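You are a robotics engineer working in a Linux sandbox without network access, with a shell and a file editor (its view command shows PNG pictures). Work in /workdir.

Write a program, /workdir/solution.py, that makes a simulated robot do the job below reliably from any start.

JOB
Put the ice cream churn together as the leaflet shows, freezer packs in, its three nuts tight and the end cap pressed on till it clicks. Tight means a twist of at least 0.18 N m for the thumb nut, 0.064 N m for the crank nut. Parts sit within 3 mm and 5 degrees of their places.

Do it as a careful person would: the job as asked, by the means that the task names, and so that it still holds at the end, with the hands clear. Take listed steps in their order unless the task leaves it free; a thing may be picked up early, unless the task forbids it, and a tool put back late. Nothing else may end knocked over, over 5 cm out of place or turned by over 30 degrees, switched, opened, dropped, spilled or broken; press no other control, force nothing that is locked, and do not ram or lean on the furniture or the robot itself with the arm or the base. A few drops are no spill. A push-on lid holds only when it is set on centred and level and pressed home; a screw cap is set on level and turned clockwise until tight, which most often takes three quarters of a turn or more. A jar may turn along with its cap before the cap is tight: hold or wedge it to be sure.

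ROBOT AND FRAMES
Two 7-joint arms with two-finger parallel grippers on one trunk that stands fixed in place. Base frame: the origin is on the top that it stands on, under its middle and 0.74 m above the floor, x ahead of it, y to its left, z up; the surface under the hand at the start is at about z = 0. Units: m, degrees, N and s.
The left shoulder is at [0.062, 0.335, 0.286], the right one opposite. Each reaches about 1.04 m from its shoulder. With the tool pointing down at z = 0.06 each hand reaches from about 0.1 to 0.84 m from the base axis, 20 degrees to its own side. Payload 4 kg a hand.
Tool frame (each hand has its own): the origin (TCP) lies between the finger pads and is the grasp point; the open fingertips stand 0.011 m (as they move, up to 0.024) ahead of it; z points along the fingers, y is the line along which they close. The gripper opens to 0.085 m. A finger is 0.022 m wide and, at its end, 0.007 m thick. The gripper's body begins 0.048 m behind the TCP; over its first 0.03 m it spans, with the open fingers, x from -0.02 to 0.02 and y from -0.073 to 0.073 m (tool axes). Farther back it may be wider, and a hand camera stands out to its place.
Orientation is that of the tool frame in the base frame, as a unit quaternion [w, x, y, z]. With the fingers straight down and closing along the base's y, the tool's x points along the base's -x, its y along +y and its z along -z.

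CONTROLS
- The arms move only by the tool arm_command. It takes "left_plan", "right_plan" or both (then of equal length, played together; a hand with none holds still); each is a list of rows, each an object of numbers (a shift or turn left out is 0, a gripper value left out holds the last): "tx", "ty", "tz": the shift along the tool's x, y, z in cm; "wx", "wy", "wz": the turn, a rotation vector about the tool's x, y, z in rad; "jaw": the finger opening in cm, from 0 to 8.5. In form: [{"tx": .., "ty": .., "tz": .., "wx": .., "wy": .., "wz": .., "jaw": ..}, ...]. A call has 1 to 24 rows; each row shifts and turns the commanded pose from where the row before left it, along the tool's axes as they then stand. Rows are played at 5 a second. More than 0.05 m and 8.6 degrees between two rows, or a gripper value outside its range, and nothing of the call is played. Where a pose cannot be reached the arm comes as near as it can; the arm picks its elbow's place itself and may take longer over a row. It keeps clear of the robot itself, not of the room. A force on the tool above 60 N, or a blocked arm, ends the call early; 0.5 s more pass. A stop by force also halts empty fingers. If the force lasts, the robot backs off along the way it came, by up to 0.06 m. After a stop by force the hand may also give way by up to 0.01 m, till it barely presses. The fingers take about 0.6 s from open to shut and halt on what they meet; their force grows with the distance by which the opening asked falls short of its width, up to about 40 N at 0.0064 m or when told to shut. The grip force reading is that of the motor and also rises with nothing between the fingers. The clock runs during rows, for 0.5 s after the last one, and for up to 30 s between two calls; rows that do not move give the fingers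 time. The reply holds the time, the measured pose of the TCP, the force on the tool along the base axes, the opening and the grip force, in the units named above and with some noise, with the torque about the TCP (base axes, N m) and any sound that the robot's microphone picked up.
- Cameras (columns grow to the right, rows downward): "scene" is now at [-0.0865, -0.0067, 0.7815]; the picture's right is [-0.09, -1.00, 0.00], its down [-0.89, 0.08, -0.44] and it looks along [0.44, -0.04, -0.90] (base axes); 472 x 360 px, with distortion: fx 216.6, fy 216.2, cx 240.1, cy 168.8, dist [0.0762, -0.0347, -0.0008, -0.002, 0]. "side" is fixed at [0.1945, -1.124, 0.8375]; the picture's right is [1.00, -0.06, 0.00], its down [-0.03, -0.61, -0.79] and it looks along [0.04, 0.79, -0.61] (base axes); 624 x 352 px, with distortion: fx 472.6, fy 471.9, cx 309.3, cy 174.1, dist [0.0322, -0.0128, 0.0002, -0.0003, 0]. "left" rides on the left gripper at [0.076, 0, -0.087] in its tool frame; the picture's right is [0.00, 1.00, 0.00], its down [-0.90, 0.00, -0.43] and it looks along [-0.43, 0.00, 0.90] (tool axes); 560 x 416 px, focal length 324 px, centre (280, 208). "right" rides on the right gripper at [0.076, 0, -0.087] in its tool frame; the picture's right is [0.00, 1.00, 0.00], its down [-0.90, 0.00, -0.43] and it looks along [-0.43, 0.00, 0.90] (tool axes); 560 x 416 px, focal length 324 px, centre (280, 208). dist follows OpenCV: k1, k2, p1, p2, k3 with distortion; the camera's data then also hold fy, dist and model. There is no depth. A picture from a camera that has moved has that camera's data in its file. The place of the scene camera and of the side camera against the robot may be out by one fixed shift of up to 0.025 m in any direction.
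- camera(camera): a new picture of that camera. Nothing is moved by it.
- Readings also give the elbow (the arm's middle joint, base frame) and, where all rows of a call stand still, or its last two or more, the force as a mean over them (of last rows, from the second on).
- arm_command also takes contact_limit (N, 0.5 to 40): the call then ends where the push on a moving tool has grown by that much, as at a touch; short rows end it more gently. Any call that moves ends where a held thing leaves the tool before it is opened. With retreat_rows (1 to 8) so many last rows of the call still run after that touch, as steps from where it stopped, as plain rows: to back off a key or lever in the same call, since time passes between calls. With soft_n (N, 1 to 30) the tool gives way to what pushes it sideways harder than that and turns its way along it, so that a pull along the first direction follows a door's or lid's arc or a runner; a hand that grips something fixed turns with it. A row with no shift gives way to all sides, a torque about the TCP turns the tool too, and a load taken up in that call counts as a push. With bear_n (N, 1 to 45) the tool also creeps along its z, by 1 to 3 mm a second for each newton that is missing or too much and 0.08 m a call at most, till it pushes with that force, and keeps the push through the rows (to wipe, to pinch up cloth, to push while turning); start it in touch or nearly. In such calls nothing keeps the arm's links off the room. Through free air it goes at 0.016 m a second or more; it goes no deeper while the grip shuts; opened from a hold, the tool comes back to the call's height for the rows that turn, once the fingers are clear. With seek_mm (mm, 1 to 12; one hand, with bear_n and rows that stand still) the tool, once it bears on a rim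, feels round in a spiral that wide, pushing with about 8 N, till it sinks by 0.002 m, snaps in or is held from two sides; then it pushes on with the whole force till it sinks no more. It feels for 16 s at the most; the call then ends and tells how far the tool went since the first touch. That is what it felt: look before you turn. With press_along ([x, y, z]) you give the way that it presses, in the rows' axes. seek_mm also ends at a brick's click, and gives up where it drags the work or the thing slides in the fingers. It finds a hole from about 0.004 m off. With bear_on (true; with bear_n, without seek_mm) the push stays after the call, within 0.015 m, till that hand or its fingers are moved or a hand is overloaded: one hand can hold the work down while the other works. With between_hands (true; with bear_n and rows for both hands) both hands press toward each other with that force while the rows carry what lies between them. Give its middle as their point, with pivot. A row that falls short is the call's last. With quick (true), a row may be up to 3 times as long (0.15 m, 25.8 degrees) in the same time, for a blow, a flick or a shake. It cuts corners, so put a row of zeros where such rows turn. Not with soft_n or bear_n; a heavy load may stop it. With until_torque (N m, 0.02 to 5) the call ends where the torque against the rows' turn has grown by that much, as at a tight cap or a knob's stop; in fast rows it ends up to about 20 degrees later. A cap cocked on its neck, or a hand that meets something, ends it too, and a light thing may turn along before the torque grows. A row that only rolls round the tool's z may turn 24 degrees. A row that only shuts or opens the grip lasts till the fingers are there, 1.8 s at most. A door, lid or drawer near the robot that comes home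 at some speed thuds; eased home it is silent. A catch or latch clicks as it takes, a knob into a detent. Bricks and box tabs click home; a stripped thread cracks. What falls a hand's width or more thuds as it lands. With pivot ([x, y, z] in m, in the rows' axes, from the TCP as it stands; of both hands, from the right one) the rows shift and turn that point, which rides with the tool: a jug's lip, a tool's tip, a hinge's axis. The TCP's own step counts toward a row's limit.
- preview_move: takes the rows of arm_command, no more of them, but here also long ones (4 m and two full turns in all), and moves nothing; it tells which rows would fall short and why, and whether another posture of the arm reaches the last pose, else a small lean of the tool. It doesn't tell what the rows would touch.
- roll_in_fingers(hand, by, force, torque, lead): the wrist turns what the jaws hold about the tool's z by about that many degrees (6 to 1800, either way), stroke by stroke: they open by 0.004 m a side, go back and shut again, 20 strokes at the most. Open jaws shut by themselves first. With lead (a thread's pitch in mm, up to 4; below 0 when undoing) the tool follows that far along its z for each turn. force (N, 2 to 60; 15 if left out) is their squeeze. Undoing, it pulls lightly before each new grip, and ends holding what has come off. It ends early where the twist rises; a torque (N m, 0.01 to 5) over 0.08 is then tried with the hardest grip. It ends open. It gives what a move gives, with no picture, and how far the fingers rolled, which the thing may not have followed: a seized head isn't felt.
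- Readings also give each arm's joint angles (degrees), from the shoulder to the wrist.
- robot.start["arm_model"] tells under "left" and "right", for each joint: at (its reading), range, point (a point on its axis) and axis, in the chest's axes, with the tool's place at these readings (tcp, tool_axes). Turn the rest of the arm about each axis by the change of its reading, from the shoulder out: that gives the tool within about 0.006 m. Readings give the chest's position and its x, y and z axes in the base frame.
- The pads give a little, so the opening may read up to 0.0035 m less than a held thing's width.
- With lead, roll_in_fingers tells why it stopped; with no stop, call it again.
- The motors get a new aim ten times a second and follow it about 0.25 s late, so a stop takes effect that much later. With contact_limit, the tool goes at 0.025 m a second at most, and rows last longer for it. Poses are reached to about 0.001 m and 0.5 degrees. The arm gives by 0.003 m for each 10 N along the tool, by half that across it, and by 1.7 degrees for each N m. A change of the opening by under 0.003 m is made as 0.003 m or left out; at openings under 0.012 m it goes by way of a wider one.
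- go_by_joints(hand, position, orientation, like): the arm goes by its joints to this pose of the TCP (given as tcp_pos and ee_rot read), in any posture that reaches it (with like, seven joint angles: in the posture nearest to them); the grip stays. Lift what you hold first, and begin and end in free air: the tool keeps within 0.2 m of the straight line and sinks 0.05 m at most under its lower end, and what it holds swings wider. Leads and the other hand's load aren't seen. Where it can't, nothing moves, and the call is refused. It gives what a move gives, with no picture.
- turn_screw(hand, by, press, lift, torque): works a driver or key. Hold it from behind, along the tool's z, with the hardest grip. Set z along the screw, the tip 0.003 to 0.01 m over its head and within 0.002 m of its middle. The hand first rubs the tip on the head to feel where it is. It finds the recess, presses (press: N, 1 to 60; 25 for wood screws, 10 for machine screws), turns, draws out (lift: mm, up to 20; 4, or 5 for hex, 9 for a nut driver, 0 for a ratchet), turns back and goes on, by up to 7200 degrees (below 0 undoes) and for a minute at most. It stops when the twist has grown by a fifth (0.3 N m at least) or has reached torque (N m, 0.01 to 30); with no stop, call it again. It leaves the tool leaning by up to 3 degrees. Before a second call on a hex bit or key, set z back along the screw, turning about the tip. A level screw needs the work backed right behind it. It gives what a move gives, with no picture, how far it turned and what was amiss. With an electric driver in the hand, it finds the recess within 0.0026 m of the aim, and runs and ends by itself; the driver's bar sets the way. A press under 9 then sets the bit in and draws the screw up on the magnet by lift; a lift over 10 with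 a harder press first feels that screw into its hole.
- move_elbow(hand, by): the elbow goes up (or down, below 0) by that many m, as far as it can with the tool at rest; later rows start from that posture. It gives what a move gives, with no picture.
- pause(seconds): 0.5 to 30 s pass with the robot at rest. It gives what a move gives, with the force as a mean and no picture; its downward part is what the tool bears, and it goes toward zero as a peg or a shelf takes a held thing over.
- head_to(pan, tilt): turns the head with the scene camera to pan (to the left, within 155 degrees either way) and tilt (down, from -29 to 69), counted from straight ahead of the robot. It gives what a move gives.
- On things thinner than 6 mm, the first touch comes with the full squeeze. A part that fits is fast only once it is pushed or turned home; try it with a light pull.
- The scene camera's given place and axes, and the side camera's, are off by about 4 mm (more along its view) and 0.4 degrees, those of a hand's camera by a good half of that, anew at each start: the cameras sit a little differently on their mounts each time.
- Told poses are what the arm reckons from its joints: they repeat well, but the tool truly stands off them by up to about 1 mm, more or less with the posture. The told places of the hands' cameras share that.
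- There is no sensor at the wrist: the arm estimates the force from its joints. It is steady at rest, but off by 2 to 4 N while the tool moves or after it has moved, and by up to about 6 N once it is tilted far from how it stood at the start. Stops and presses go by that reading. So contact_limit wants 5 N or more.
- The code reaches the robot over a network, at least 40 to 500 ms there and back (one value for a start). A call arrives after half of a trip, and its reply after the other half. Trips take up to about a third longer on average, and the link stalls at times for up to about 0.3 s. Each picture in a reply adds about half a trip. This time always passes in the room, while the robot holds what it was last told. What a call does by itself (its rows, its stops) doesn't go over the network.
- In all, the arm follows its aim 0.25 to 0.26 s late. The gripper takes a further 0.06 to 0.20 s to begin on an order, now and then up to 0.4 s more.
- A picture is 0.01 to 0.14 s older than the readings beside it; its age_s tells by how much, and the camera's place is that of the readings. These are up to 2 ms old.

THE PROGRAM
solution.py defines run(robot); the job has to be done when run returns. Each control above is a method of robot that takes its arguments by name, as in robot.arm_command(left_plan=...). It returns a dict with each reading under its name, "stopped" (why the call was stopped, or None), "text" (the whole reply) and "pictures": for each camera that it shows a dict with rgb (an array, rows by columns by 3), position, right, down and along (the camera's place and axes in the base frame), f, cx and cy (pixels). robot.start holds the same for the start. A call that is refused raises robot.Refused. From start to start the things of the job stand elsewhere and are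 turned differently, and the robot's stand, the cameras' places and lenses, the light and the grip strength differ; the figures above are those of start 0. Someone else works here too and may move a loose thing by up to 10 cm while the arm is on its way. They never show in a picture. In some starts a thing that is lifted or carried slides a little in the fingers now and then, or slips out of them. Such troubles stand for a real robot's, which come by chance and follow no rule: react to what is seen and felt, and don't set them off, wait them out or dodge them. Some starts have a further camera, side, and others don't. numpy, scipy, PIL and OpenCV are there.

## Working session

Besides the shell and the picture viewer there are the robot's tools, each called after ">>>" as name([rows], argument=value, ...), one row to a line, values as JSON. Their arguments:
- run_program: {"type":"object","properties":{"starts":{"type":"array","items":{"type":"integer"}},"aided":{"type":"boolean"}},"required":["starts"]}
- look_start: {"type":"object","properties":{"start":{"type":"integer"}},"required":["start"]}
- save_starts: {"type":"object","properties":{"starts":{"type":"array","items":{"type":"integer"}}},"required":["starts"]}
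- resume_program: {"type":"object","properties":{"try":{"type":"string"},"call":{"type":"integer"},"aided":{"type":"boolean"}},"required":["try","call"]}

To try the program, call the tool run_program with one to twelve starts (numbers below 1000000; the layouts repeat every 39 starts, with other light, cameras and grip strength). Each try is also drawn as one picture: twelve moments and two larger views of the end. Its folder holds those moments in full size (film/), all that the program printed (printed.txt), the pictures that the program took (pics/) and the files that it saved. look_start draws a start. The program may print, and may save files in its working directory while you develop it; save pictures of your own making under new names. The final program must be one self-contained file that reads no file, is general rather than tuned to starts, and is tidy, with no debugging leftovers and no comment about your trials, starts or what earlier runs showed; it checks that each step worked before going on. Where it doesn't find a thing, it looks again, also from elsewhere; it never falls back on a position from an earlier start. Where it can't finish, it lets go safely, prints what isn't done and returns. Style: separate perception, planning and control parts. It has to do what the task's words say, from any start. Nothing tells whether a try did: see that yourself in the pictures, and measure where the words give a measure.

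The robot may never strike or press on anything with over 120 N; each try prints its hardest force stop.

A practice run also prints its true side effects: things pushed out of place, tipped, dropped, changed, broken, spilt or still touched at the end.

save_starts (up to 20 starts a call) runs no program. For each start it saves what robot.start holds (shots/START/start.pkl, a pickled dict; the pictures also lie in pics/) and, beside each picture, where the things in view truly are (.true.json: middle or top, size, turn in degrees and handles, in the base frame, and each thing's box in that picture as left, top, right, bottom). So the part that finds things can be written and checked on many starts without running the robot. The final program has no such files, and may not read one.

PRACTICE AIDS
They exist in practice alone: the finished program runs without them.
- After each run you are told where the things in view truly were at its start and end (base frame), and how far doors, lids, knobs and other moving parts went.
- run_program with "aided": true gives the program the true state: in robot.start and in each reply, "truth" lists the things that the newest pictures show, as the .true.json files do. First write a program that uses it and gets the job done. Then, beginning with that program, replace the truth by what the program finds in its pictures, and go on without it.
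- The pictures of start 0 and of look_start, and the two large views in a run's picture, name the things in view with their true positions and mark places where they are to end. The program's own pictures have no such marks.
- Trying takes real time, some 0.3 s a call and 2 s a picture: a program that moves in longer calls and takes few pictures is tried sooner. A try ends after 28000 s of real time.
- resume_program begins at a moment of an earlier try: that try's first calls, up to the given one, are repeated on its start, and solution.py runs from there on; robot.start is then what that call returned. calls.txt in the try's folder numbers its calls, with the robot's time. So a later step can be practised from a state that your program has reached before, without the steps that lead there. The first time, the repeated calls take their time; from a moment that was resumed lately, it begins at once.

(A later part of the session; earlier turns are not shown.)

```bash
cd /workdir; ls; wc -l src/*; cat src/60_grasp.py
```

```text
build.sh
dev
pics
runs
shots
solution.py
src
start0
tmp
    18 src/00_head.py
   215 src/10_geometry.py
    57 src/20_shapes.py
   201 src/25_parts.py
   189 src/30_fit.py
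    43 src/35_mount.py
   205 src/40_find.py
   230 src/45_scene.py
    73 src/50_kinematics.py
   177 src/55_space.py
   429 src/60_grasp.py
   153 src/70_arm.py
   256 src/75_worker.py
   347 src/80_job.py
  2593 total


# ======================================================================================
# Planning: where to grip a part and how to bring it to its place
# ======================================================================================

PITCHES = tuple(side * pitch for pitch in (0, 10, 20, 30, 38, 45, 52, 60, 75, 90, 105, 120, 128, 135,
                                           142, 150, 165, 180) for side in (1, -1))[1:-1]
STANDOFF = 0.07


@lru_cache(maxsize=None)
def grasp_pose(hold, azimuth, pitch):
    """The tool in a part's frame, set so that the pads' lowest corner is at the hold's depth.

    With a pitch beyond 90 degrees the hand comes from the part's lower end.
    """
    side, point = 1 if pitch >= 0 else -1, np.array(hold.point) * MM
    if abs(pitch) > 90:
        over = shift(*point) @ nudge(np.r_[0, 0, 0, np.pi * heading_vector(azimuth)]) @ shift(*-point)
        return over @ grasp_pose(hold, azimuth, pitch - 180 * side)
    corner = shift(-side * 11 * MM, 0, fingertip(hold.width * MM))
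    aside = -side * (11 - abs(pitch) * 19 / 90) * heading_vector(azimuth + 90)
    point = point + (aside - hold.depth * UP) * MM
    return shift(*point) @ pointing(azimuth + 90, pitch) @ inverse(corner)


def squared(thing):
    """A thing's pose, with the y of a round one made level."""
    if thing.kind.turns or tilt_of(thing.pose) < 1:
        return thing.pose
    return thing.pose @ turn("z", bearing(thing.pose[2, :2]))


def crowding(room):
    return (max(0.012 - room, 0) / 0.004) ** 2


def cheapest(options):
    return min(filter(None, options), key=lambda option: option.cost, default=None)


@dataclass
class Pick:
    """A way for an arm to grip a part that lies at a pose."""

    arm: object
    hold: Hold
    pitch: float
    part: np.ndarray
    tool: np.ndarray
    opening: float = 0.0
    cost: float = 0.0

    @property
    def in_hand(self):
        return inverse(self.tool) @ self.part

    @property
    def final(self):
        return self.hold.slant is not None and abs(self.pitch) <= self.hold.slant

    @property
    def bite(self):
        """How far the pads reach down past the point of the hold."""
        corners = [(x * 11 * MM, 0, fingertip(self.hold.width * MM)) for x in (1, -1)]
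        point = apply(self.part, np.array(self.hold.point) * MM)
        return point[2] - apply(self.tool, np.array(corners))[:, 2].min()

    @property
    def standoff(self):
        return self.tool @ shift(z=-STANDOFF)


@dataclass
class Goals:
    """Poses to which a part may be brought from rise above; final if they are in the churn.

    The hand has to be free to roll by each of the rolls there. Where the fingers would meet the
    table first, the part may be let fall by up to fall.
    """

    poses: list
    rise: float = 0.05
    final: bool = False
    rolls: tuple = (0,)
    fall: float = 0.0


@dataclass
class Transfer:
    """A pick of a thing and the pose, one of some goals, to which it brings the thing."""

    thing: Thing
    pick: Pick
    goals: Goals
    goal: np.ndarray
    cost: float


@dataclass
class Seat:
    """The place of a part on the one that carries it; heights are in mm above that place.

    The part meets the first thing at entry, is clear of the churn at clear and is let go at drop.
    yaws are the turns about z that fit, aside is how far the hand stands back to see the seat
    and twist is the torque to which a nut is tightened.
    """

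    kind: Kind
    carrier: Kind
    offset: np.ndarray
    entry: float
    clear: float
    yaws: tuple = tuple(range(0, 360, 15))
    drop: float = 0.0
    aside: float = 0.0
    twist: float = 0.0
    parent: Thing = None
    arms: tuple = ()

    @property
    def pose(self):
        return self.parent.pose @ metres(self.offset)

    @property
    def goals(self):
        return Goals([self.pose @ shift(z=self.drop * MM) @ turn("z", yaw) for yaw in self.yaws],
                     (self.clear - self.drop) * MM, True,
                     (0, 45, -45, 90, -90) if self.twist else (0,))

    def nearest(self, pose):
        """The place of release that takes the least turn from a pose of the part."""
        goals = self.goals.poses
        if self.kind.turns:
            return max(goals, key=lambda goal: goal[:3, 0] @ pose[:3, 0])
        return make_pose(swing(pose[:3, 2], goals[0][:3, 2])[:3, :3] @ pose[:3, :3], goals[0][:3, 3])

    def place(self, pose):
        """Where a part comes to rest that is let go in about a pose."""
        return self.nearest(pose) @ shift(z=-self.drop * MM)

    def height(self, pose):
        return pose[2, 3] - self.pose[2, 3]


class Planner:
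    """Chooses arms, grasps and routes in a scene."""

    GOOD = 12

    def __init__(self, scene, arms):
        self.scene, self.arms, self.failures = scene, arms, []

    def other(self, arm):
        return self.arms[arm is self.arms[0]]

    def avoid(self, arm, tool):
        """Make a pose that did not work dearer for an arm."""
        self.failures.append((arm, tool))

    def space(self, arm, focus=None, without=(), posture=None, extra=()):
        """What surrounds an arm, with the other one parked or in a given posture."""
        other = self.other(arm)
        hulls = other.hulls(other.parking_joints if posture is None else posture)
        fixtures = [*MAST, scattered(MAST[1]), arm.hulls()[0], *hulls[:3], *extra,
                    *(scattered(hull, 40) for hull in hulls[3:])]
        things = [thing for thing in self.scene.things if thing not in without]
        return Space(self.scene, things, fixtures, focus)

    def route(self, arm, target, least=0.0):
        """A way for an arm from where it is now, with a least rise at both ends."""
        space = self.space(arm, posture=self.other(arm).joints)
        router = Router(space, arm.kinematics, arm.opening, arm.burden)
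        return router.route(arm.joints, target, least)

    def headroom(self, arm, height):
        """How far an arm can go straight up toward a height over where it is."""
        router = Router(self.space(arm), arm.kinematics, arm.opening, None)
        column = router.rises(arm.joints)
        return min(column[-1][0] - column[0][0], height)

    def reach_cost(self, arm, space, poses):
        """The cost of an arm's postures along straight moves through poses, or None."""
        postures = [arm.kinematics.solve(pose) for pose in poses]
        if any(joints is None for joints in postures) or np.ptp(postures, axis=0).max() > 60:
            return None
        room = min(space.arm_room(arm.kinematics, joints) for joints in postures)
        if room < 0.008:
            return None
        travel = abs(postures[0] - arm.joints) @ [2, 1, 0, 1, 1, 1, 0.5] / 500
        failures = sum(who is arm and gap(tool, poses[0]) < 0.015
                       and np.trace(tool[:3, :3].T @ poses[0][:3, :3]) > 2.92
                       for who, tool in self.failures)
        strain = max(map(arm.kinematics.strain, postures))
        return 2 * strain + crowding(room / 3) + travel + 7 * failures if failures < 3 else None

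    def picks(self, thing, arms, final):
        """The ways to grip a thing, cheapest first; with final, only those fit for assembly."""
        part, picks = squared(thing), []
        own = apply(part, thing.kind.shape.fine)
        for arm in arms:
            space = self.space(arm, apply(part, np.array(thing.kind.holds[0].point) * MM), [thing])
            for hold in thing.kind.holds:
                lever = part[:2, :3] @ (np.array(hold.point) * MM - thing.kind.shape.centre)
                sag = (thing.kind is PACK) * np.linalg.norm(lever) / 0.008
                is_round = not (thing.kind.turns or any(hold.point[:2]))
                for azimuth, pitch in itertools.product(hold.azimuths, PITCHES):
                    spin = (azimuth - 90) * is_round
                    spun = part @ turn("z", spin)
                    pick = Pick(arm, hold, pitch, spun, spun @ grasp_pose(hold, azimuth - spin, pitch))
                    if (pick.final or not final) and self._make_room(pick, space, own):
                        pick.cost += sag
                        picks.append(pick)
        return sorted(picks, key=lambda pick: pick.cost)

    def _make_room(self, pick, space, own):
        """Raise a pick clear of the floor and choose its opening; False if it cannot be made."""
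        hold, slope = pick.hold, 180 - tilt_of(pick.tool)
        if slope > 62 or abs(pick.tool[2, 1]) > 0.45:
            return False
        cost = self.reach_cost(pick.arm, space, [pick.tool, pick.standoff, raised(pick.tool, 0.06)])
        if cost is None:
            return False
        shut, wide = (hand_solid(round(hold.width + extra)) for extra in (0, 14))
        lift = max(1.2 * MM - min(space.floor_room(hand, pick.tool) for hand in (shut, wide)), 0)
        pick.tool = raised(pick.tool, lift)
        if pick.bite < 2 * MM:
            return False
        way = [pick.tool @ shift(z=-back) for back in (0, 0.02, 0.045, STANDOFF)]
        options = []
        for extra in (14, 8):
            opening = (hold.width + extra) * MM
            room = min(space.hand_room(pose, opening) for pose in [*way, raised(pick.tool, 0.04)])
            options.append((crowding(room) + (extra < 10), room, opening))
            if room > 0.008:
                break
        crowd, room, pick.opening = min(options)
        pick.cost = cost + crowd + min(lift / (2.5 * MM), 3) + min(abs(pick.pitch), 90) / 12 + (slope / 40) ** 2
        return room > 1.5 * MM and hand_solid(round(hold.width + 8)).distance(pick.tool, own) > 0

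    def best_goal(self, arm, space, in_hand, width, goals):
        """The cheapest of the goals for a held part, as (cost, pose), or None."""
        options = []
        for index, goal in enumerate(goals.poses):
            tool = goal @ inverse(in_hand)
            if tilt_of(tool) > 115:
                cost = self.reach_cost(arm, space, [tool, raised(tool, goals.rise)])
                if cost is not None:
                    roll = abs(arm.kinematics.solve(tool)[6]) + max(goals.rolls)
                    options.append((cost + max(roll - 160, 0) / 10, index, tool))
        best = None
        for cost, index, tool in sorted(options):
            if best and cost > best[0]:
                break
            fall = max(0.5 * MM - space.floor_room(hand_solid(round(width / MM)), tool), 0)
            if fall > goals.fall:
                continue
            tool = raised(tool, fall)
            low = min(space.hand_room(tool @ turn("z", roll), width + 7 * MM) for roll in goals.rolls)
            high = min(space.hand_room(raised(tool, up), width + 7 * MM) for up in (0.008, 0.025, 0.05))
            cost += crowding(high) / 2 + fall / MM
            if min(low, high) > 1.2 * MM and (not best or cost < best[0]):
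                best = cost, raised(goals.poses[index], fall)
        return best

    def _best_transfer(self, thing, picks, goals):
        focus = apply(goals.poses[0], np.array(thing.kind.holds[0].point) * MM)
        spaces = {arm: self.space(arm, focus, [thing]) for arm in self.arms}
        best = None
        for pick in picks:
            if best and pick.cost > best.cost - 1:
                break
            found = self.best_goal(pick.arm, spaces[pick.arm], pick.in_hand, pick.hold.width * MM,
                                   goals)
            if found and (not best or pick.cost + found[0] < best.cost):
                best = Transfer(thing, pick, goals, found[1], pick.cost + found[0])
        return best

    def finishers(self, seat):
        """The arms that could fit a part into its seat."""
        hold = seat.kind.holds[0]
        focus = apply(seat.pose, np.array(hold.point) * MM)
        grasps = [inverse(grasp_pose(hold, hold.azimuths[0], pitch))
                  for pitch in PITCHES if abs(pitch) <= hold.slant]
        spaces = {arm: self.space(arm, focus) for arm in seat.arms or self.arms}
        return tuple(arm for arm, space in spaces.items() if any(
            self.best_goal(arm, space, grasp, hold.width * MM, seat.goals) for grasp in grasps))

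    def direct(self, thing, seat):
        """The best transfer of a thing straight to its seat, or None."""
        return self._best_transfer(thing, self.picks(thing, seat.arms, True), seat.goals)

    def free_spots(self, thing, givers, takers):
        """Level places with room for a thing, in easy reach of a giving and of a taking arm."""
        scene, radius = self.scene, thing.kind.shape.radius
        points = self.space(self.arms[0], without=[thing]).points
        tree = cKDTree(points[points[:, 2] < 0.2, :2])
        spots = []
        for x, y in itertools.product(np.arange(0.13, 0.56, 0.02), np.arange(-0.7, 0.71, 0.02)):
            spot = np.array([x, y, 0])
            room = tree.query(spot[:2])[0] - radius
            if room > 0.025 and scene.on_table(spot, radius + 0.05) and scene.is_level(
                    spot, radius + 0.015):
                strain = sum(min(max(abs(np.hypot(*(spot - arm.kinematics.shoulder)[:2]) - 0.46)
                                     - 0.16, 0) for arm in arms) for arms in (givers, takers))
                cost = 40 * max(0.09 - room, 0) + 2 * np.linalg.norm(spot - thing.middle)
                cost += not scene.on_table(spot, 0.14)
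                spots.append((cost + 30 * strain, spot + scene.floor(spot) * UP))
        kept = []
        for _, spot in sorted(spots, key=lambda spot: spot[0]):
            if all(np.linalg.norm(spot - other) > 0.06 for other in kept):
                kept.append(spot)
        return kept[:14]

    @staticmethod
    def goals_at(kind, spot, rest, yaws=range(0, 360, 20), fall=6 * MM):
        """The poses of a part that rests on a spot; a round one may lie either side up."""
        rests = [rest] + [rest @ turn("z", 180)] * (not kind.turns and tilt_of(rest) > 1)
        poses = [shift(*spot) @ turn("z", yaw) @ shift(*-apply(rest, kind.shape.middle)) @ rest
                 for rest in rests for yaw in yaws]
        return Goals([set_on(kind.shape, pose, spot[2]) for pose in poses], fall=fall)

    def _afterwards(self, transfer, plan, seat):
        """What a plan gives for a thing once it has been transferred."""
        thing = transfer.thing
        before, thing.pose = thing.pose, self.scene.settle(thing.kind.shape, transfer.goal)
        onward = plan(thing, seat)
        thing.pose = before
        return onward

    def stand_up(self, thing, seat):
        """A transfer to a spot on the table from which a thing can go to its seat, or None."""
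        picks = [pick for pick in self.picks(thing, self.arms, False) if abs(pick.pitch) < 65]
        if not picks or thing.kind is SHAFT:
            return None
        options = []
        for spot in self.free_spots(thing, {pick.arm for pick in picks}, seat.arms):
            transfer = self._best_transfer(thing, picks, self.goals_at(thing.kind, spot, np.eye(4)))
            if transfer and (onward := self._afterwards(transfer, self.direct, seat)):
                transfer.cost += onward.cost
                options.append(transfer)
                if len(options) > 2 or transfer.cost < picks[0].cost + 7:
                    break
        return cheapest(options)

    def lay_down(self, thing, seat):
        """A transfer that lays a thing where it can be taken up better, or None."""
        picks = self.picks(thing, self.arms, False)
        if not picks:
            return None
        lying = abs(tilt_of(thing.pose) - 90) < 10
        rest = make_pose(squared(thing)[:3, :3], 0) if lying else ON_END
        plan = self.direct if thing.kind is SHAFT else self.stand_up
        for spot in self.free_spots(thing, {pick.arm for pick in picks}, self.arms)[:5]:
            options = [self._best_transfer(thing, picks, self.goals_at(
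                thing.kind, spot, rest, (yaw, yaw + 20, yaw + 40))) for yaw in range(0, 360, 60)]
            for transfer in sorted(filter(None, options), key=lambda option: option.cost):
                if self._afterwards(transfer, plan, seat):
                    return transfer
        return None

    def _choose(self, things, seat):
        direct = cheapest(self.direct(thing, seat) for thing in things)
        if direct and direct.cost < self.GOOD:
            return direct
        return (cheapest([direct, *(self.stand_up(thing, seat) for thing in things)])
                or cheapest(self.lay_down(thing, seat) for thing in things))

    def _has_routes(self, transfer):
        """Whether the arm can get to all ends of a transfer; one that is shut in is avoided."""
        pick, arm = transfer.pick, transfer.pick.arm
        empty = Router(self.space(arm), arm.kinematics, pick.opening, None)
        laden = Router(self.space(arm, without=[transfer.thing]), arm.kinematics,
                       pick.hold.width * MM, (transfer.thing.kind, pick.in_hand))
        goal = transfer.goal @ inverse(pick.in_hand)
        for router, tool, start in ((empty, pick.tool, pick.standoff), (laden, pick.tool, pick.tool),
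                                    (laden, goal, raised(goal, transfer.goals.rise))):
            joints = arm.kinematics.solve(start)
            if joints is None or not router.climb(router.rises(joints), 0.002):
                self.avoid(arm, tool)
                return False
        return True

    def transfer(self, things, seat):
        """The next move for one of some things: to the seat or else to a better spot; or None."""
        for _ in range(8):
            transfer = self._choose(things, seat)
            if transfer is None or self._has_routes(transfer):
                return transfer
        return None

    def spot_for_load(self, arm):
        """A pose on the table in which an arm can leave what it holds, or None."""
        load = arm.load
        thing = Thing(load.thing.kind, arm.part)
        rests = [np.eye(4)] * (thing.kind is not SHAFT) + [ON_SIDE, ON_END, ON_SIDE.T, ON_END.T]
        spots = self.free_spots(thing, [arm], [arm])[:6]
        for fall, rest, spot in itertools.product((2 * MM, 7 * MM, 20 * MM), rests, spots):
            goals = self.goals_at(thing.kind, spot, rest, fall=fall)
            if found := self.best_goal(arm, self.space(arm, spot), load.in_hand,
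                                       load.hold.width * MM, goals):
                return found[1]
        return None

    def steadying(self, turner, crank):
        """How the other arm can hold the grip of a crank at a pose while one arm turns its nut."""
        holder, hold = self.other(turner), GRIP.holds[0]
        heading = bearing(crank[:3, 3] - turner.kinematics.shoulder)
        turning = shift(*crank[:3, 3] + 0.035 * UP) @ pointing(heading)
        posture = turner.kinematics.solve(turning)
        if posture is None or turner.kinematics.solve(raised(turning, 0.065)) is None:
            return None
        hand = thinned(np.concatenate([scattered(hull, 60) for hull in hand_hulls(0.04)]), 0.015)
        swept = np.concatenate([apply(turning @ turn("z", roll), hand) for roll in range(0, 360, 12)])
        grip = crank @ metres(CRANK_PIN @ shift(z=8))
        space = self.space(holder, grip[:3, 3], self.scene.all_of(CRANK, GRIP), posture,
                           [thinned(np.r_[swept, swept + 0.03 * UP], 0.008)])
        picks = []
        for offset, slope, side in itertools.product(range(-45, 46, 15), (55, 65, 75, 85), (1, -1)):
            tool = grip @ grasp_pose(hold, offset + 90 * side, slope * side)
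            pick = Pick(holder, hold, slope * side, grip, tool, (hold.width + 14) * MM)
            cost = self.reach_cost(holder, space, [tool, pick.standoff, raised(pick.standoff, 0.06)])
            room = cost is not None and min(space.hand_room(pose, pick.opening)
                                            for pose in (tool, pick.standoff))
            if room > 0.008:
                pick.cost = cost + crowding(room / 2) + (offset / 30) ** 2
                picks.append(pick)
        return cheapest(picks)
```

```bash
cd /workdir; sed -i 's/\* (not kind.turns and tilt_of(rest) > 1)/* bool(not kind.turns and tilt_of(rest) > 1)/' src/60_grasp.py; cat src/70_arm.py src/75_worker.py
```

```text
# ======================================================================================
# Control: moves of one arm
# ======================================================================================

class Trouble(Exception):
    """A step did not go as planned."""


class Refusal(Trouble):
    """The robot did not take a move on."""


class Failure(Exception):
    """A step went wrong in a way that another try would not mend."""


def poses_between(start, target, pace):
    """Even steps from one pose to another."""
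    angle = np.degrees(np.linalg.norm(step_of(inverse(start) @ target)[3:]))
    count = int(max(gap(start, target) / pace, angle / 8)) + 1
    return [blend(start, target, (index + 1) / count) for index in range(count)]


def row_of(start, target):
    step = step_of(inverse(start) @ target) * [100, 100, 100, 1, 1, 1]
    return dict(zip(("tx", "ty", "tz", "wx", "wy", "wz"), step.tolist()))


@dataclass
class Load:
    """A thing in a hand, with its pose in the tool frame."""

    thing: Thing
    hold: Hold
    in_hand: np.ndarray


class Arm:
    """An arm with its hand and its camera."""

    GIVE = 0.3 * MM

    def __init__(self, robot, side):
        self.robot, self.side, self.readings = robot, side, robot.start
        self.sign = 1 if side == "left" else -1
        self.kinematics = Kinematics(robot.start["arm_model"][side], robot.start["chest position"])
        self.camera = HandCamera(robot.start["pictures"][side], self.pose, self.opening)
        self.parking = shift(0.24, 0.66 * self.sign, 0.38) @ pointing(62 * self.sign)
        self.parking_joints = self.kinematics.solve(self.parking)
        self.load, self.lost, self.heard_click = None, None, False

    @property
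    def pose(self):
        w, x, y, z = self.readings[self.side + "_ee_rot"]
        return make_pose(Rotation.from_quat([x, y, z, w]).as_matrix(),
                         self.readings[self.side + "_tcp_pos"])

    @property
    def joints(self):
        return np.array(self.readings[self.side + "_joint angles"])

    @property
    def opening(self):
        return self.readings[self.side + "_width"]

    @property
    def burden(self):
        return self.load and (self.load.thing.kind, self.load.in_hand)

    @property
    def part(self):
        """The pose of the part in the hand."""
        return self.pose @ self.load.in_hand

    def hulls(self, joints=None):
        return self.kinematics.hulls(self.joints if joints is None else joints, self.opening)

    def look(self):
        reply = self.robot.camera(camera=self.side)
        self.listen(reply)
        return self.camera.view(reply["pictures"][self.side], self.opening)

    def listen(self, reply):
        self.heard_click |= any(sound in reply.get("text", "") for sound in ("snap", "click"))

    def call(self, control, **arguments):
        """Use a control of the robot and keep its readings; returns why it stopped, or None."""
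        try:
            self.readings = control(**arguments)
        except self.robot.Refused as refusal:
            raise Refusal(f"the {self.side} arm refused a move: {refusal}") from refusal
        self.listen(self.readings)
        stopped = self.readings["stopped"]
        if self.load and ("left the tool" in (stopped or "")
                          or self.opening < (self.load.hold.width - 3.2) * MM):
            self.load.thing.pose = self.part
            self.lost, self.load = self.load.thing, None
            raise Trouble(f"the {self.lost.kind.name} slipped out of the fingers")
        return stopped

    def play(self, rows, **options):
        """Play rows of any number; returns why they were stopped, or None."""
        for first in range(0, len(rows), 24):
            plan = {self.side + "_plan": rows[first:first + 24]}
            if stopped := self.call(self.robot.arm_command, **plan, **options):
                return stopped
        return None

    def _line(self, target, pace):
        """Rows for a straight move that eases into its end."""
        poses = [self.pose, *poses_between(self.pose, target, pace)]
        if gap(*poses[-2:]) > 0.012:
            poses[-1:] = [blend(*poses[-2:], share) for share in (0.6, 0.9, 1)]
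        return [row_of(a, b) for a, b in zip(poses, poses[1:])]

    def glide(self, target, jaw=None):
        """Move on a straight line through free air."""
        rows = self._line(target, 0.03)
        if jaw is not None:
            rows[0]["jaw"] = jaw * 100
        if stopped := self.play(rows):
            raise Trouble(f"the {self.side} arm was stopped: {stopped}")

    def feel(self, target, pace=0.005):
        """Move gently toward a pose; returns whether something was touched."""
        return bool(self.play(self._line(target, pace), contact_limit=7))

    def set_jaw(self, opening):
        self.play([{"jaw": float(np.clip(opening * 100, 0, 8.5))}])

    def swing_to(self, joints):
        """Move by the joints to a posture."""
        target = self.kinematics.forward(joints)[2]
        x, y, z, w = Rotation.from_matrix(target[:3, :3]).as_quat().tolist()
        stopped = self.call(self.robot.go_by_joints, hand=self.side, like=joints.tolist(),
                            position=target[:3, 3].tolist(), orientation=[w, x, y, z])
        if stopped or gap(self.pose, target) > 0.02:
            raise Trouble(f"the {self.side} arm was stopped: {stopped or 'it fell short'}")

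    def press(self, force, **options):
        """Push straight down with a force, and take most of it off again."""
        down = (-self.pose[2, :3]).tolist()
        self.play([{"tz": 0}] * 10, bear_n=force, press_along=down, **options)
        self.play(self._line(raised(self.pose, 0.8 * self.GIVE * force), 0.003))

    def roll(self, degrees, torque):
        """Turn a nut between the fingers; returns the degrees and whether the torque was reached."""
        stopped = self.call(self.robot.roll_in_fingers, hand=self.side, by=degrees, force=15,
                            torque=torque, lead=float(np.sign(degrees) * THREAD / MM))
        rolled = np.copysign(self.readings.get("fingers rolled", degrees), degrees)
        return rolled, "torque asked for" in (stopped or "")


# ======================================================================================
# Control: looking, travelling, gripping and putting down
# ======================================================================================

# Where a hand's camera stands for a survey: x, y toward the arm's own side, and the pitch.
STATIONS = ((0.23, 0.10, 15), (0.42, 0.10, 20), (0.44, 0.33, 20), (0.28, 0.30, 5),
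            (0.37, 0.53, 18), (0.17, 0.55, 8))
FURTHER_STATIONS = ((0.15, 0.02, 12), (0.33, -0.02, 15), (0.50, 0.22, 15), (0.33, 0.20, 5),
                    (0.47, 0.48, 15), (0.27, 0.46, 0), (0.28, 0.68, 15), (0.08, 0.60, 5))


class Worker:
    """Both arms at the table, with what they know of it."""

    def __init__(self, robot):
        self.arms = [Arm(robot, side) for side in ("left", "right")]
        self.scene = Scene()
        self.planner = Planner(self.scene, self.arms)
        self.other = self.planner.other

    def look(self, arm):
        view = arm.look()
        view.tint = arm.camera.tint
        view.robot = [*MAST, *arm.hulls()[:2], *self.other(arm).hulls(),
                      *hulls_of(*gripper_bodies(view)[0])]
        if arm.load:
            view.robot += hulls_of(arm.load.thing.kind.shape, view.tool @ arm.load.in_hand)
        return view

    def cross(self, arm, target, least):
        """Rise and swing over a target; returns False if that has to be planned anew."""
        route = self.planner.route(arm, target, least)
        if route is None:
            raise Trouble(f"the {arm.side} arm has no free way")
        start, stops = route
        rise = (arm.kinematics.forward(start)[2] - arm.kinematics.forward(arm.joints)[2])[2, 3]
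        if rise > 0.002:
            arm.glide(raised(arm.pose, rise))
        if abs(arm.joints - start).max() > 25:
            return False
        try:
            for joints in stops:
                arm.swing_to(joints)
        except Refusal:
            return False
        return True

    def travel(self, arm, target):
        """Bring the tool to a pose in free air, over whatever is in the way."""
        if not any(self.cross(arm, target, least) for least in (0, 0.03, 0.06, 0.12)):
            raise Trouble(f"the {arm.side} arm finds no way")
        if gap(target, arm.pose) > 0.003:
            arm.glide(target)
        if gap(target, arm.pose) > 0.01:
            raise Trouble(f"the {arm.side} arm fell short")

    def park(self, arm):
        if gap(arm.pose, arm.parking) > 0.03:
            self.travel(arm, arm.parking)

    def view_from(self, arm, x, y, pitch, height=0.46):
        """A picture with the hand's camera over a point, or None if it cannot get there."""
        axes = pointing(bearing(np.array([x, y]) - arm.kinematics.shoulder[:2]), pitch)
        target = shift(*([x, y, height] - apply(axes, arm.camera.mount[:3, 3]))) @ axes
        if self.planner.route(arm, target) is None:
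            return None
        self.travel(arm, target)
        if arm.opening < 0.08:
            arm.set_jaw(0.085)
        return self.look(arm)

    def survey(self, stations):
        """Pictures of the whole table from above, taken by one hand after the other."""
        views = []
        for arm in self.arms:
            self.park(self.other(arm))
            own = [view for x, y, pitch in stations[::arm.sign]
                   if (view := self.view_from(arm, x, y * arm.sign, pitch))]
            if arm.camera.tint is None:
                arm.camera.tint = table_tint(own)
            for view in own:
                view.tint = arm.camera.tint
            views += own
        return views

    def overlook(self, arm, point):
        """Pictures of the surroundings of a point, from above and from several sides."""
        views = []
        for angle in range(0, 360, 90):
            x, y, _ = point + 0.09 * heading_vector(angle)
            if view := self.view_from(arm, x, y, 18, 0.42):
                views.append(view)
        return views

    def take_stock(self):
        """Find the table and all things on it."""
        views = self.survey(STATIONS)
        self.scene.outline_table(views)
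        self.scene.stock(views)
        if any(len(self.scene.all_of(kind)) < kind.count for kind in SEARCH_ORDER):
            self.scene.stock(views + self.survey(FURTHER_STATIONS))

    def search(self, kind, arm=None, near=None):
        """Look for a missing thing: round a point if one is given, and then everywhere."""
        if arm and (views := self.overlook(arm, near)):
            thing = self.scene.find(kind, views, near, 0.25)
            if thing and thing.score >= Scene.SURE:
                self.scene.things.append(thing)
                return
        views = []
        for stations, least in ((STATIONS, 0.6), (FURTHER_STATIONS, Scene.LIKELY)):
            views += self.survey(stations)
            thing = self.scene.find(kind, views)
            if thing and thing.score >= least:
                self.scene.things.append(thing)
                return
        raise Trouble(f"the {kind.name} is nowhere to be seen")

    def side_view(self, arm, thing):
        """A picture of a thing from another direction than the hand now sees it."""
        space = self.planner.space(arm, posture=self.other(arm).joints)
        start = arm.pose
        for angle, axis in itertools.product((25, -25, 15, -15), "xy"):
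            pivot = make_pose(start[:3, :3], thing.middle)
            pose = pivot @ turn(axis, angle) @ inverse(pivot) @ raised(start, 0.03)
            path = [arm.kinematics.solve(blend(start, pose, share)) for share in (0.3, 0.6, 1)]
            if all(joints is not None for joints in path) and space.passable(
                    arm.kinematics, path, arm.opening, None, 0.012):
                arm.glide(pose)
                view = self.look(arm)
                arm.glide(start)
                return [view]
        return []

    def inspect(self, arm, thing):
        """Measure a thing from close by; one that is not there counts as lost."""
        views, before = [self.look(arm)], thing.pose
        seen = self.scene.update(thing, views)
        plain = tilt_of(thing.pose) < 1 and self.scene.is_level(
            thing.middle, np.hypot(*thing.kind.shape.high[:2]) + 0.004)
        if not seen or not (plain or gap(before, thing.pose) < 1.5 * MM):
            seen = self.scene.update(thing, views + self.side_view(arm, thing))
        if not seen:
            self.scene.things.remove(thing)
            self.scene.ghosts.append(thing)
            arm.lost = thing
            raise Trouble(f"the {thing.kind.name} is not where it was")

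    def approach(self, things, seat):
        """Bring a hand over one of some things and check it from there; returns the transfer."""
        for attempt in range(5):
            transfer = self.planner.transfer(things, seat)
            if transfer is None:
                raise Trouble(f"the {seat.kind.name} cannot be gripped where it lies")
            pick, arm, things = transfer.pick, transfer.pick.arm, [transfer.thing]
            step = step_of(inverse(arm.pose) @ pick.standoff)
            if attempt and np.linalg.norm(step[:3]) < 0.02 and np.linalg.norm(step[3:]) < 0.6:
                return transfer
            self.park(self.other(arm))
            if abs(arm.opening - pick.opening) > 0.02:
                arm.set_jaw(pick.opening)
            with self.on_trial(arm, pick.tool):
                self.travel(arm, pick.standoff)
            self.inspect(arm, transfer.thing)
        raise Trouble(f"the {seat.kind.name} is hard to make out")

    @contextmanager
    def on_trial(self, arm, tool):
        """A pose of the tool that leads to trouble is avoided afterwards."""
        try:
            yield
        except Trouble:
            if not arm.lost:
                self.planner.avoid(arm, tool)
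            raise

    def close_on(self, pick):
        """Move in from the standoff and shut the fingers; backs out if the part is not met."""
        arm = pick.arm
        arm.glide(pick.standoff, jaw=pick.opening)
        if not arm.feel(pick.tool @ shift(z=-0.015)):
            arm.feel(pick.tool, 0.003)
        if gap(arm.pose, pick.tool) < 2.5 * MM:
            arm.set_jaw(0)
            if abs(arm.opening / MM + 0.4 - pick.hold.width) < 2.5:
                return
            arm.set_jaw(pick.opening)
        arm.glide(pick.standoff)
        raise Trouble(f"the {arm.side} hand missed its grip")

    def grip(self, thing, pick):
        arm = pick.arm
        with self.on_trial(arm, pick.tool):
            self.close_on(pick)
        in_hand = inverse(arm.pose) @ pick.part
        off_centre = apply(in_hand, np.array(pick.hold.point) * MM)[1]
        arm.load = Load(thing, pick.hold, shift(y=-off_centre) @ in_hand)
        self.scene.things.remove(thing)

    def check_load(self, arm, view):
        """Measure how a part sits in the hand."""
        load = arm.load
        near = [thing.body for thing in self.scene.things if gap(thing.pose, view.tool) < 0.3]
        fit = fit_in_hand(load.thing.kind, load.hold, view.tool @ load.in_hand, view, near)
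        load.in_hand = inverse(view.tool) @ fit.pose
        return fit

    def let_go(self, arm, pose):
        """Open the fingers on a part that is then at a pose."""
        load, arm.load = arm.load, None
        load.thing.pose = pose
        self.scene.things.append(load.thing)
        arm.set_jaw((load.hold.width + 7) * MM)

    def put_down(self, arm, goal):
        """Set the part in a hand down on the table."""
        with self.on_trial(arm, goal @ inverse(arm.load.in_hand)):
            self.travel(arm, raised(goal, 0.04) @ inverse(arm.load.in_hand))
        self.check_load(arm, self.look(arm))
        tool = goal @ inverse(arm.load.in_hand)
        if not arm.feel(raised(tool, 0.008)):
            arm.feel(raised(tool, -4 * MM), 0.002)
        if arm.pose[2, 3] - tool[2, 3] > 5 * MM:
            self.planner.avoid(arm, tool)
            raise Trouble("something is in the way on the table")
        shape = arm.load.thing.kind.shape
        top = apply(goal, shape.corners)[:, 2].max()
        self.let_go(arm, self.scene.settle(shape, goal))
        rise = self.planner.headroom(arm, top + 0.045 - arm.pose[2, 3])
        arm.glide(raised(arm.pose, max(rise, 0.05)))

    def fetch(self, things, seat):
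        """Take one of some things so that it can go to a seat; returns the arm and the goal."""
        for _ in range(5):
            transfer = self.approach(things, seat)
            self.grip(transfer.thing, transfer.pick)
            if transfer.goals.final:
                return transfer.pick.arm, transfer.goal
            self.put_down(transfer.pick.arm, transfer.goal)
            things = [transfer.thing]
        raise Trouble(f"the {seat.kind.name} could not be stood up")

    def recover(self):
        """After trouble: put down what is held, and look for what was lost."""
        for arm in self.arms:
            if arm.load:
                goal = self.planner.spot_for_load(arm)
                if goal is None:
                    raise Trouble(f"there is no room for the {arm.load.thing.kind.name}")
                self.put_down(arm, goal)
            if arm.lost:
                lost, arm.lost = arm.lost, None
                arm.feel(raised(arm.pose, self.planner.headroom(arm, 0.08)))
                self.search(lost.kind, arm, lost.middle * [1, 1, 0])
```

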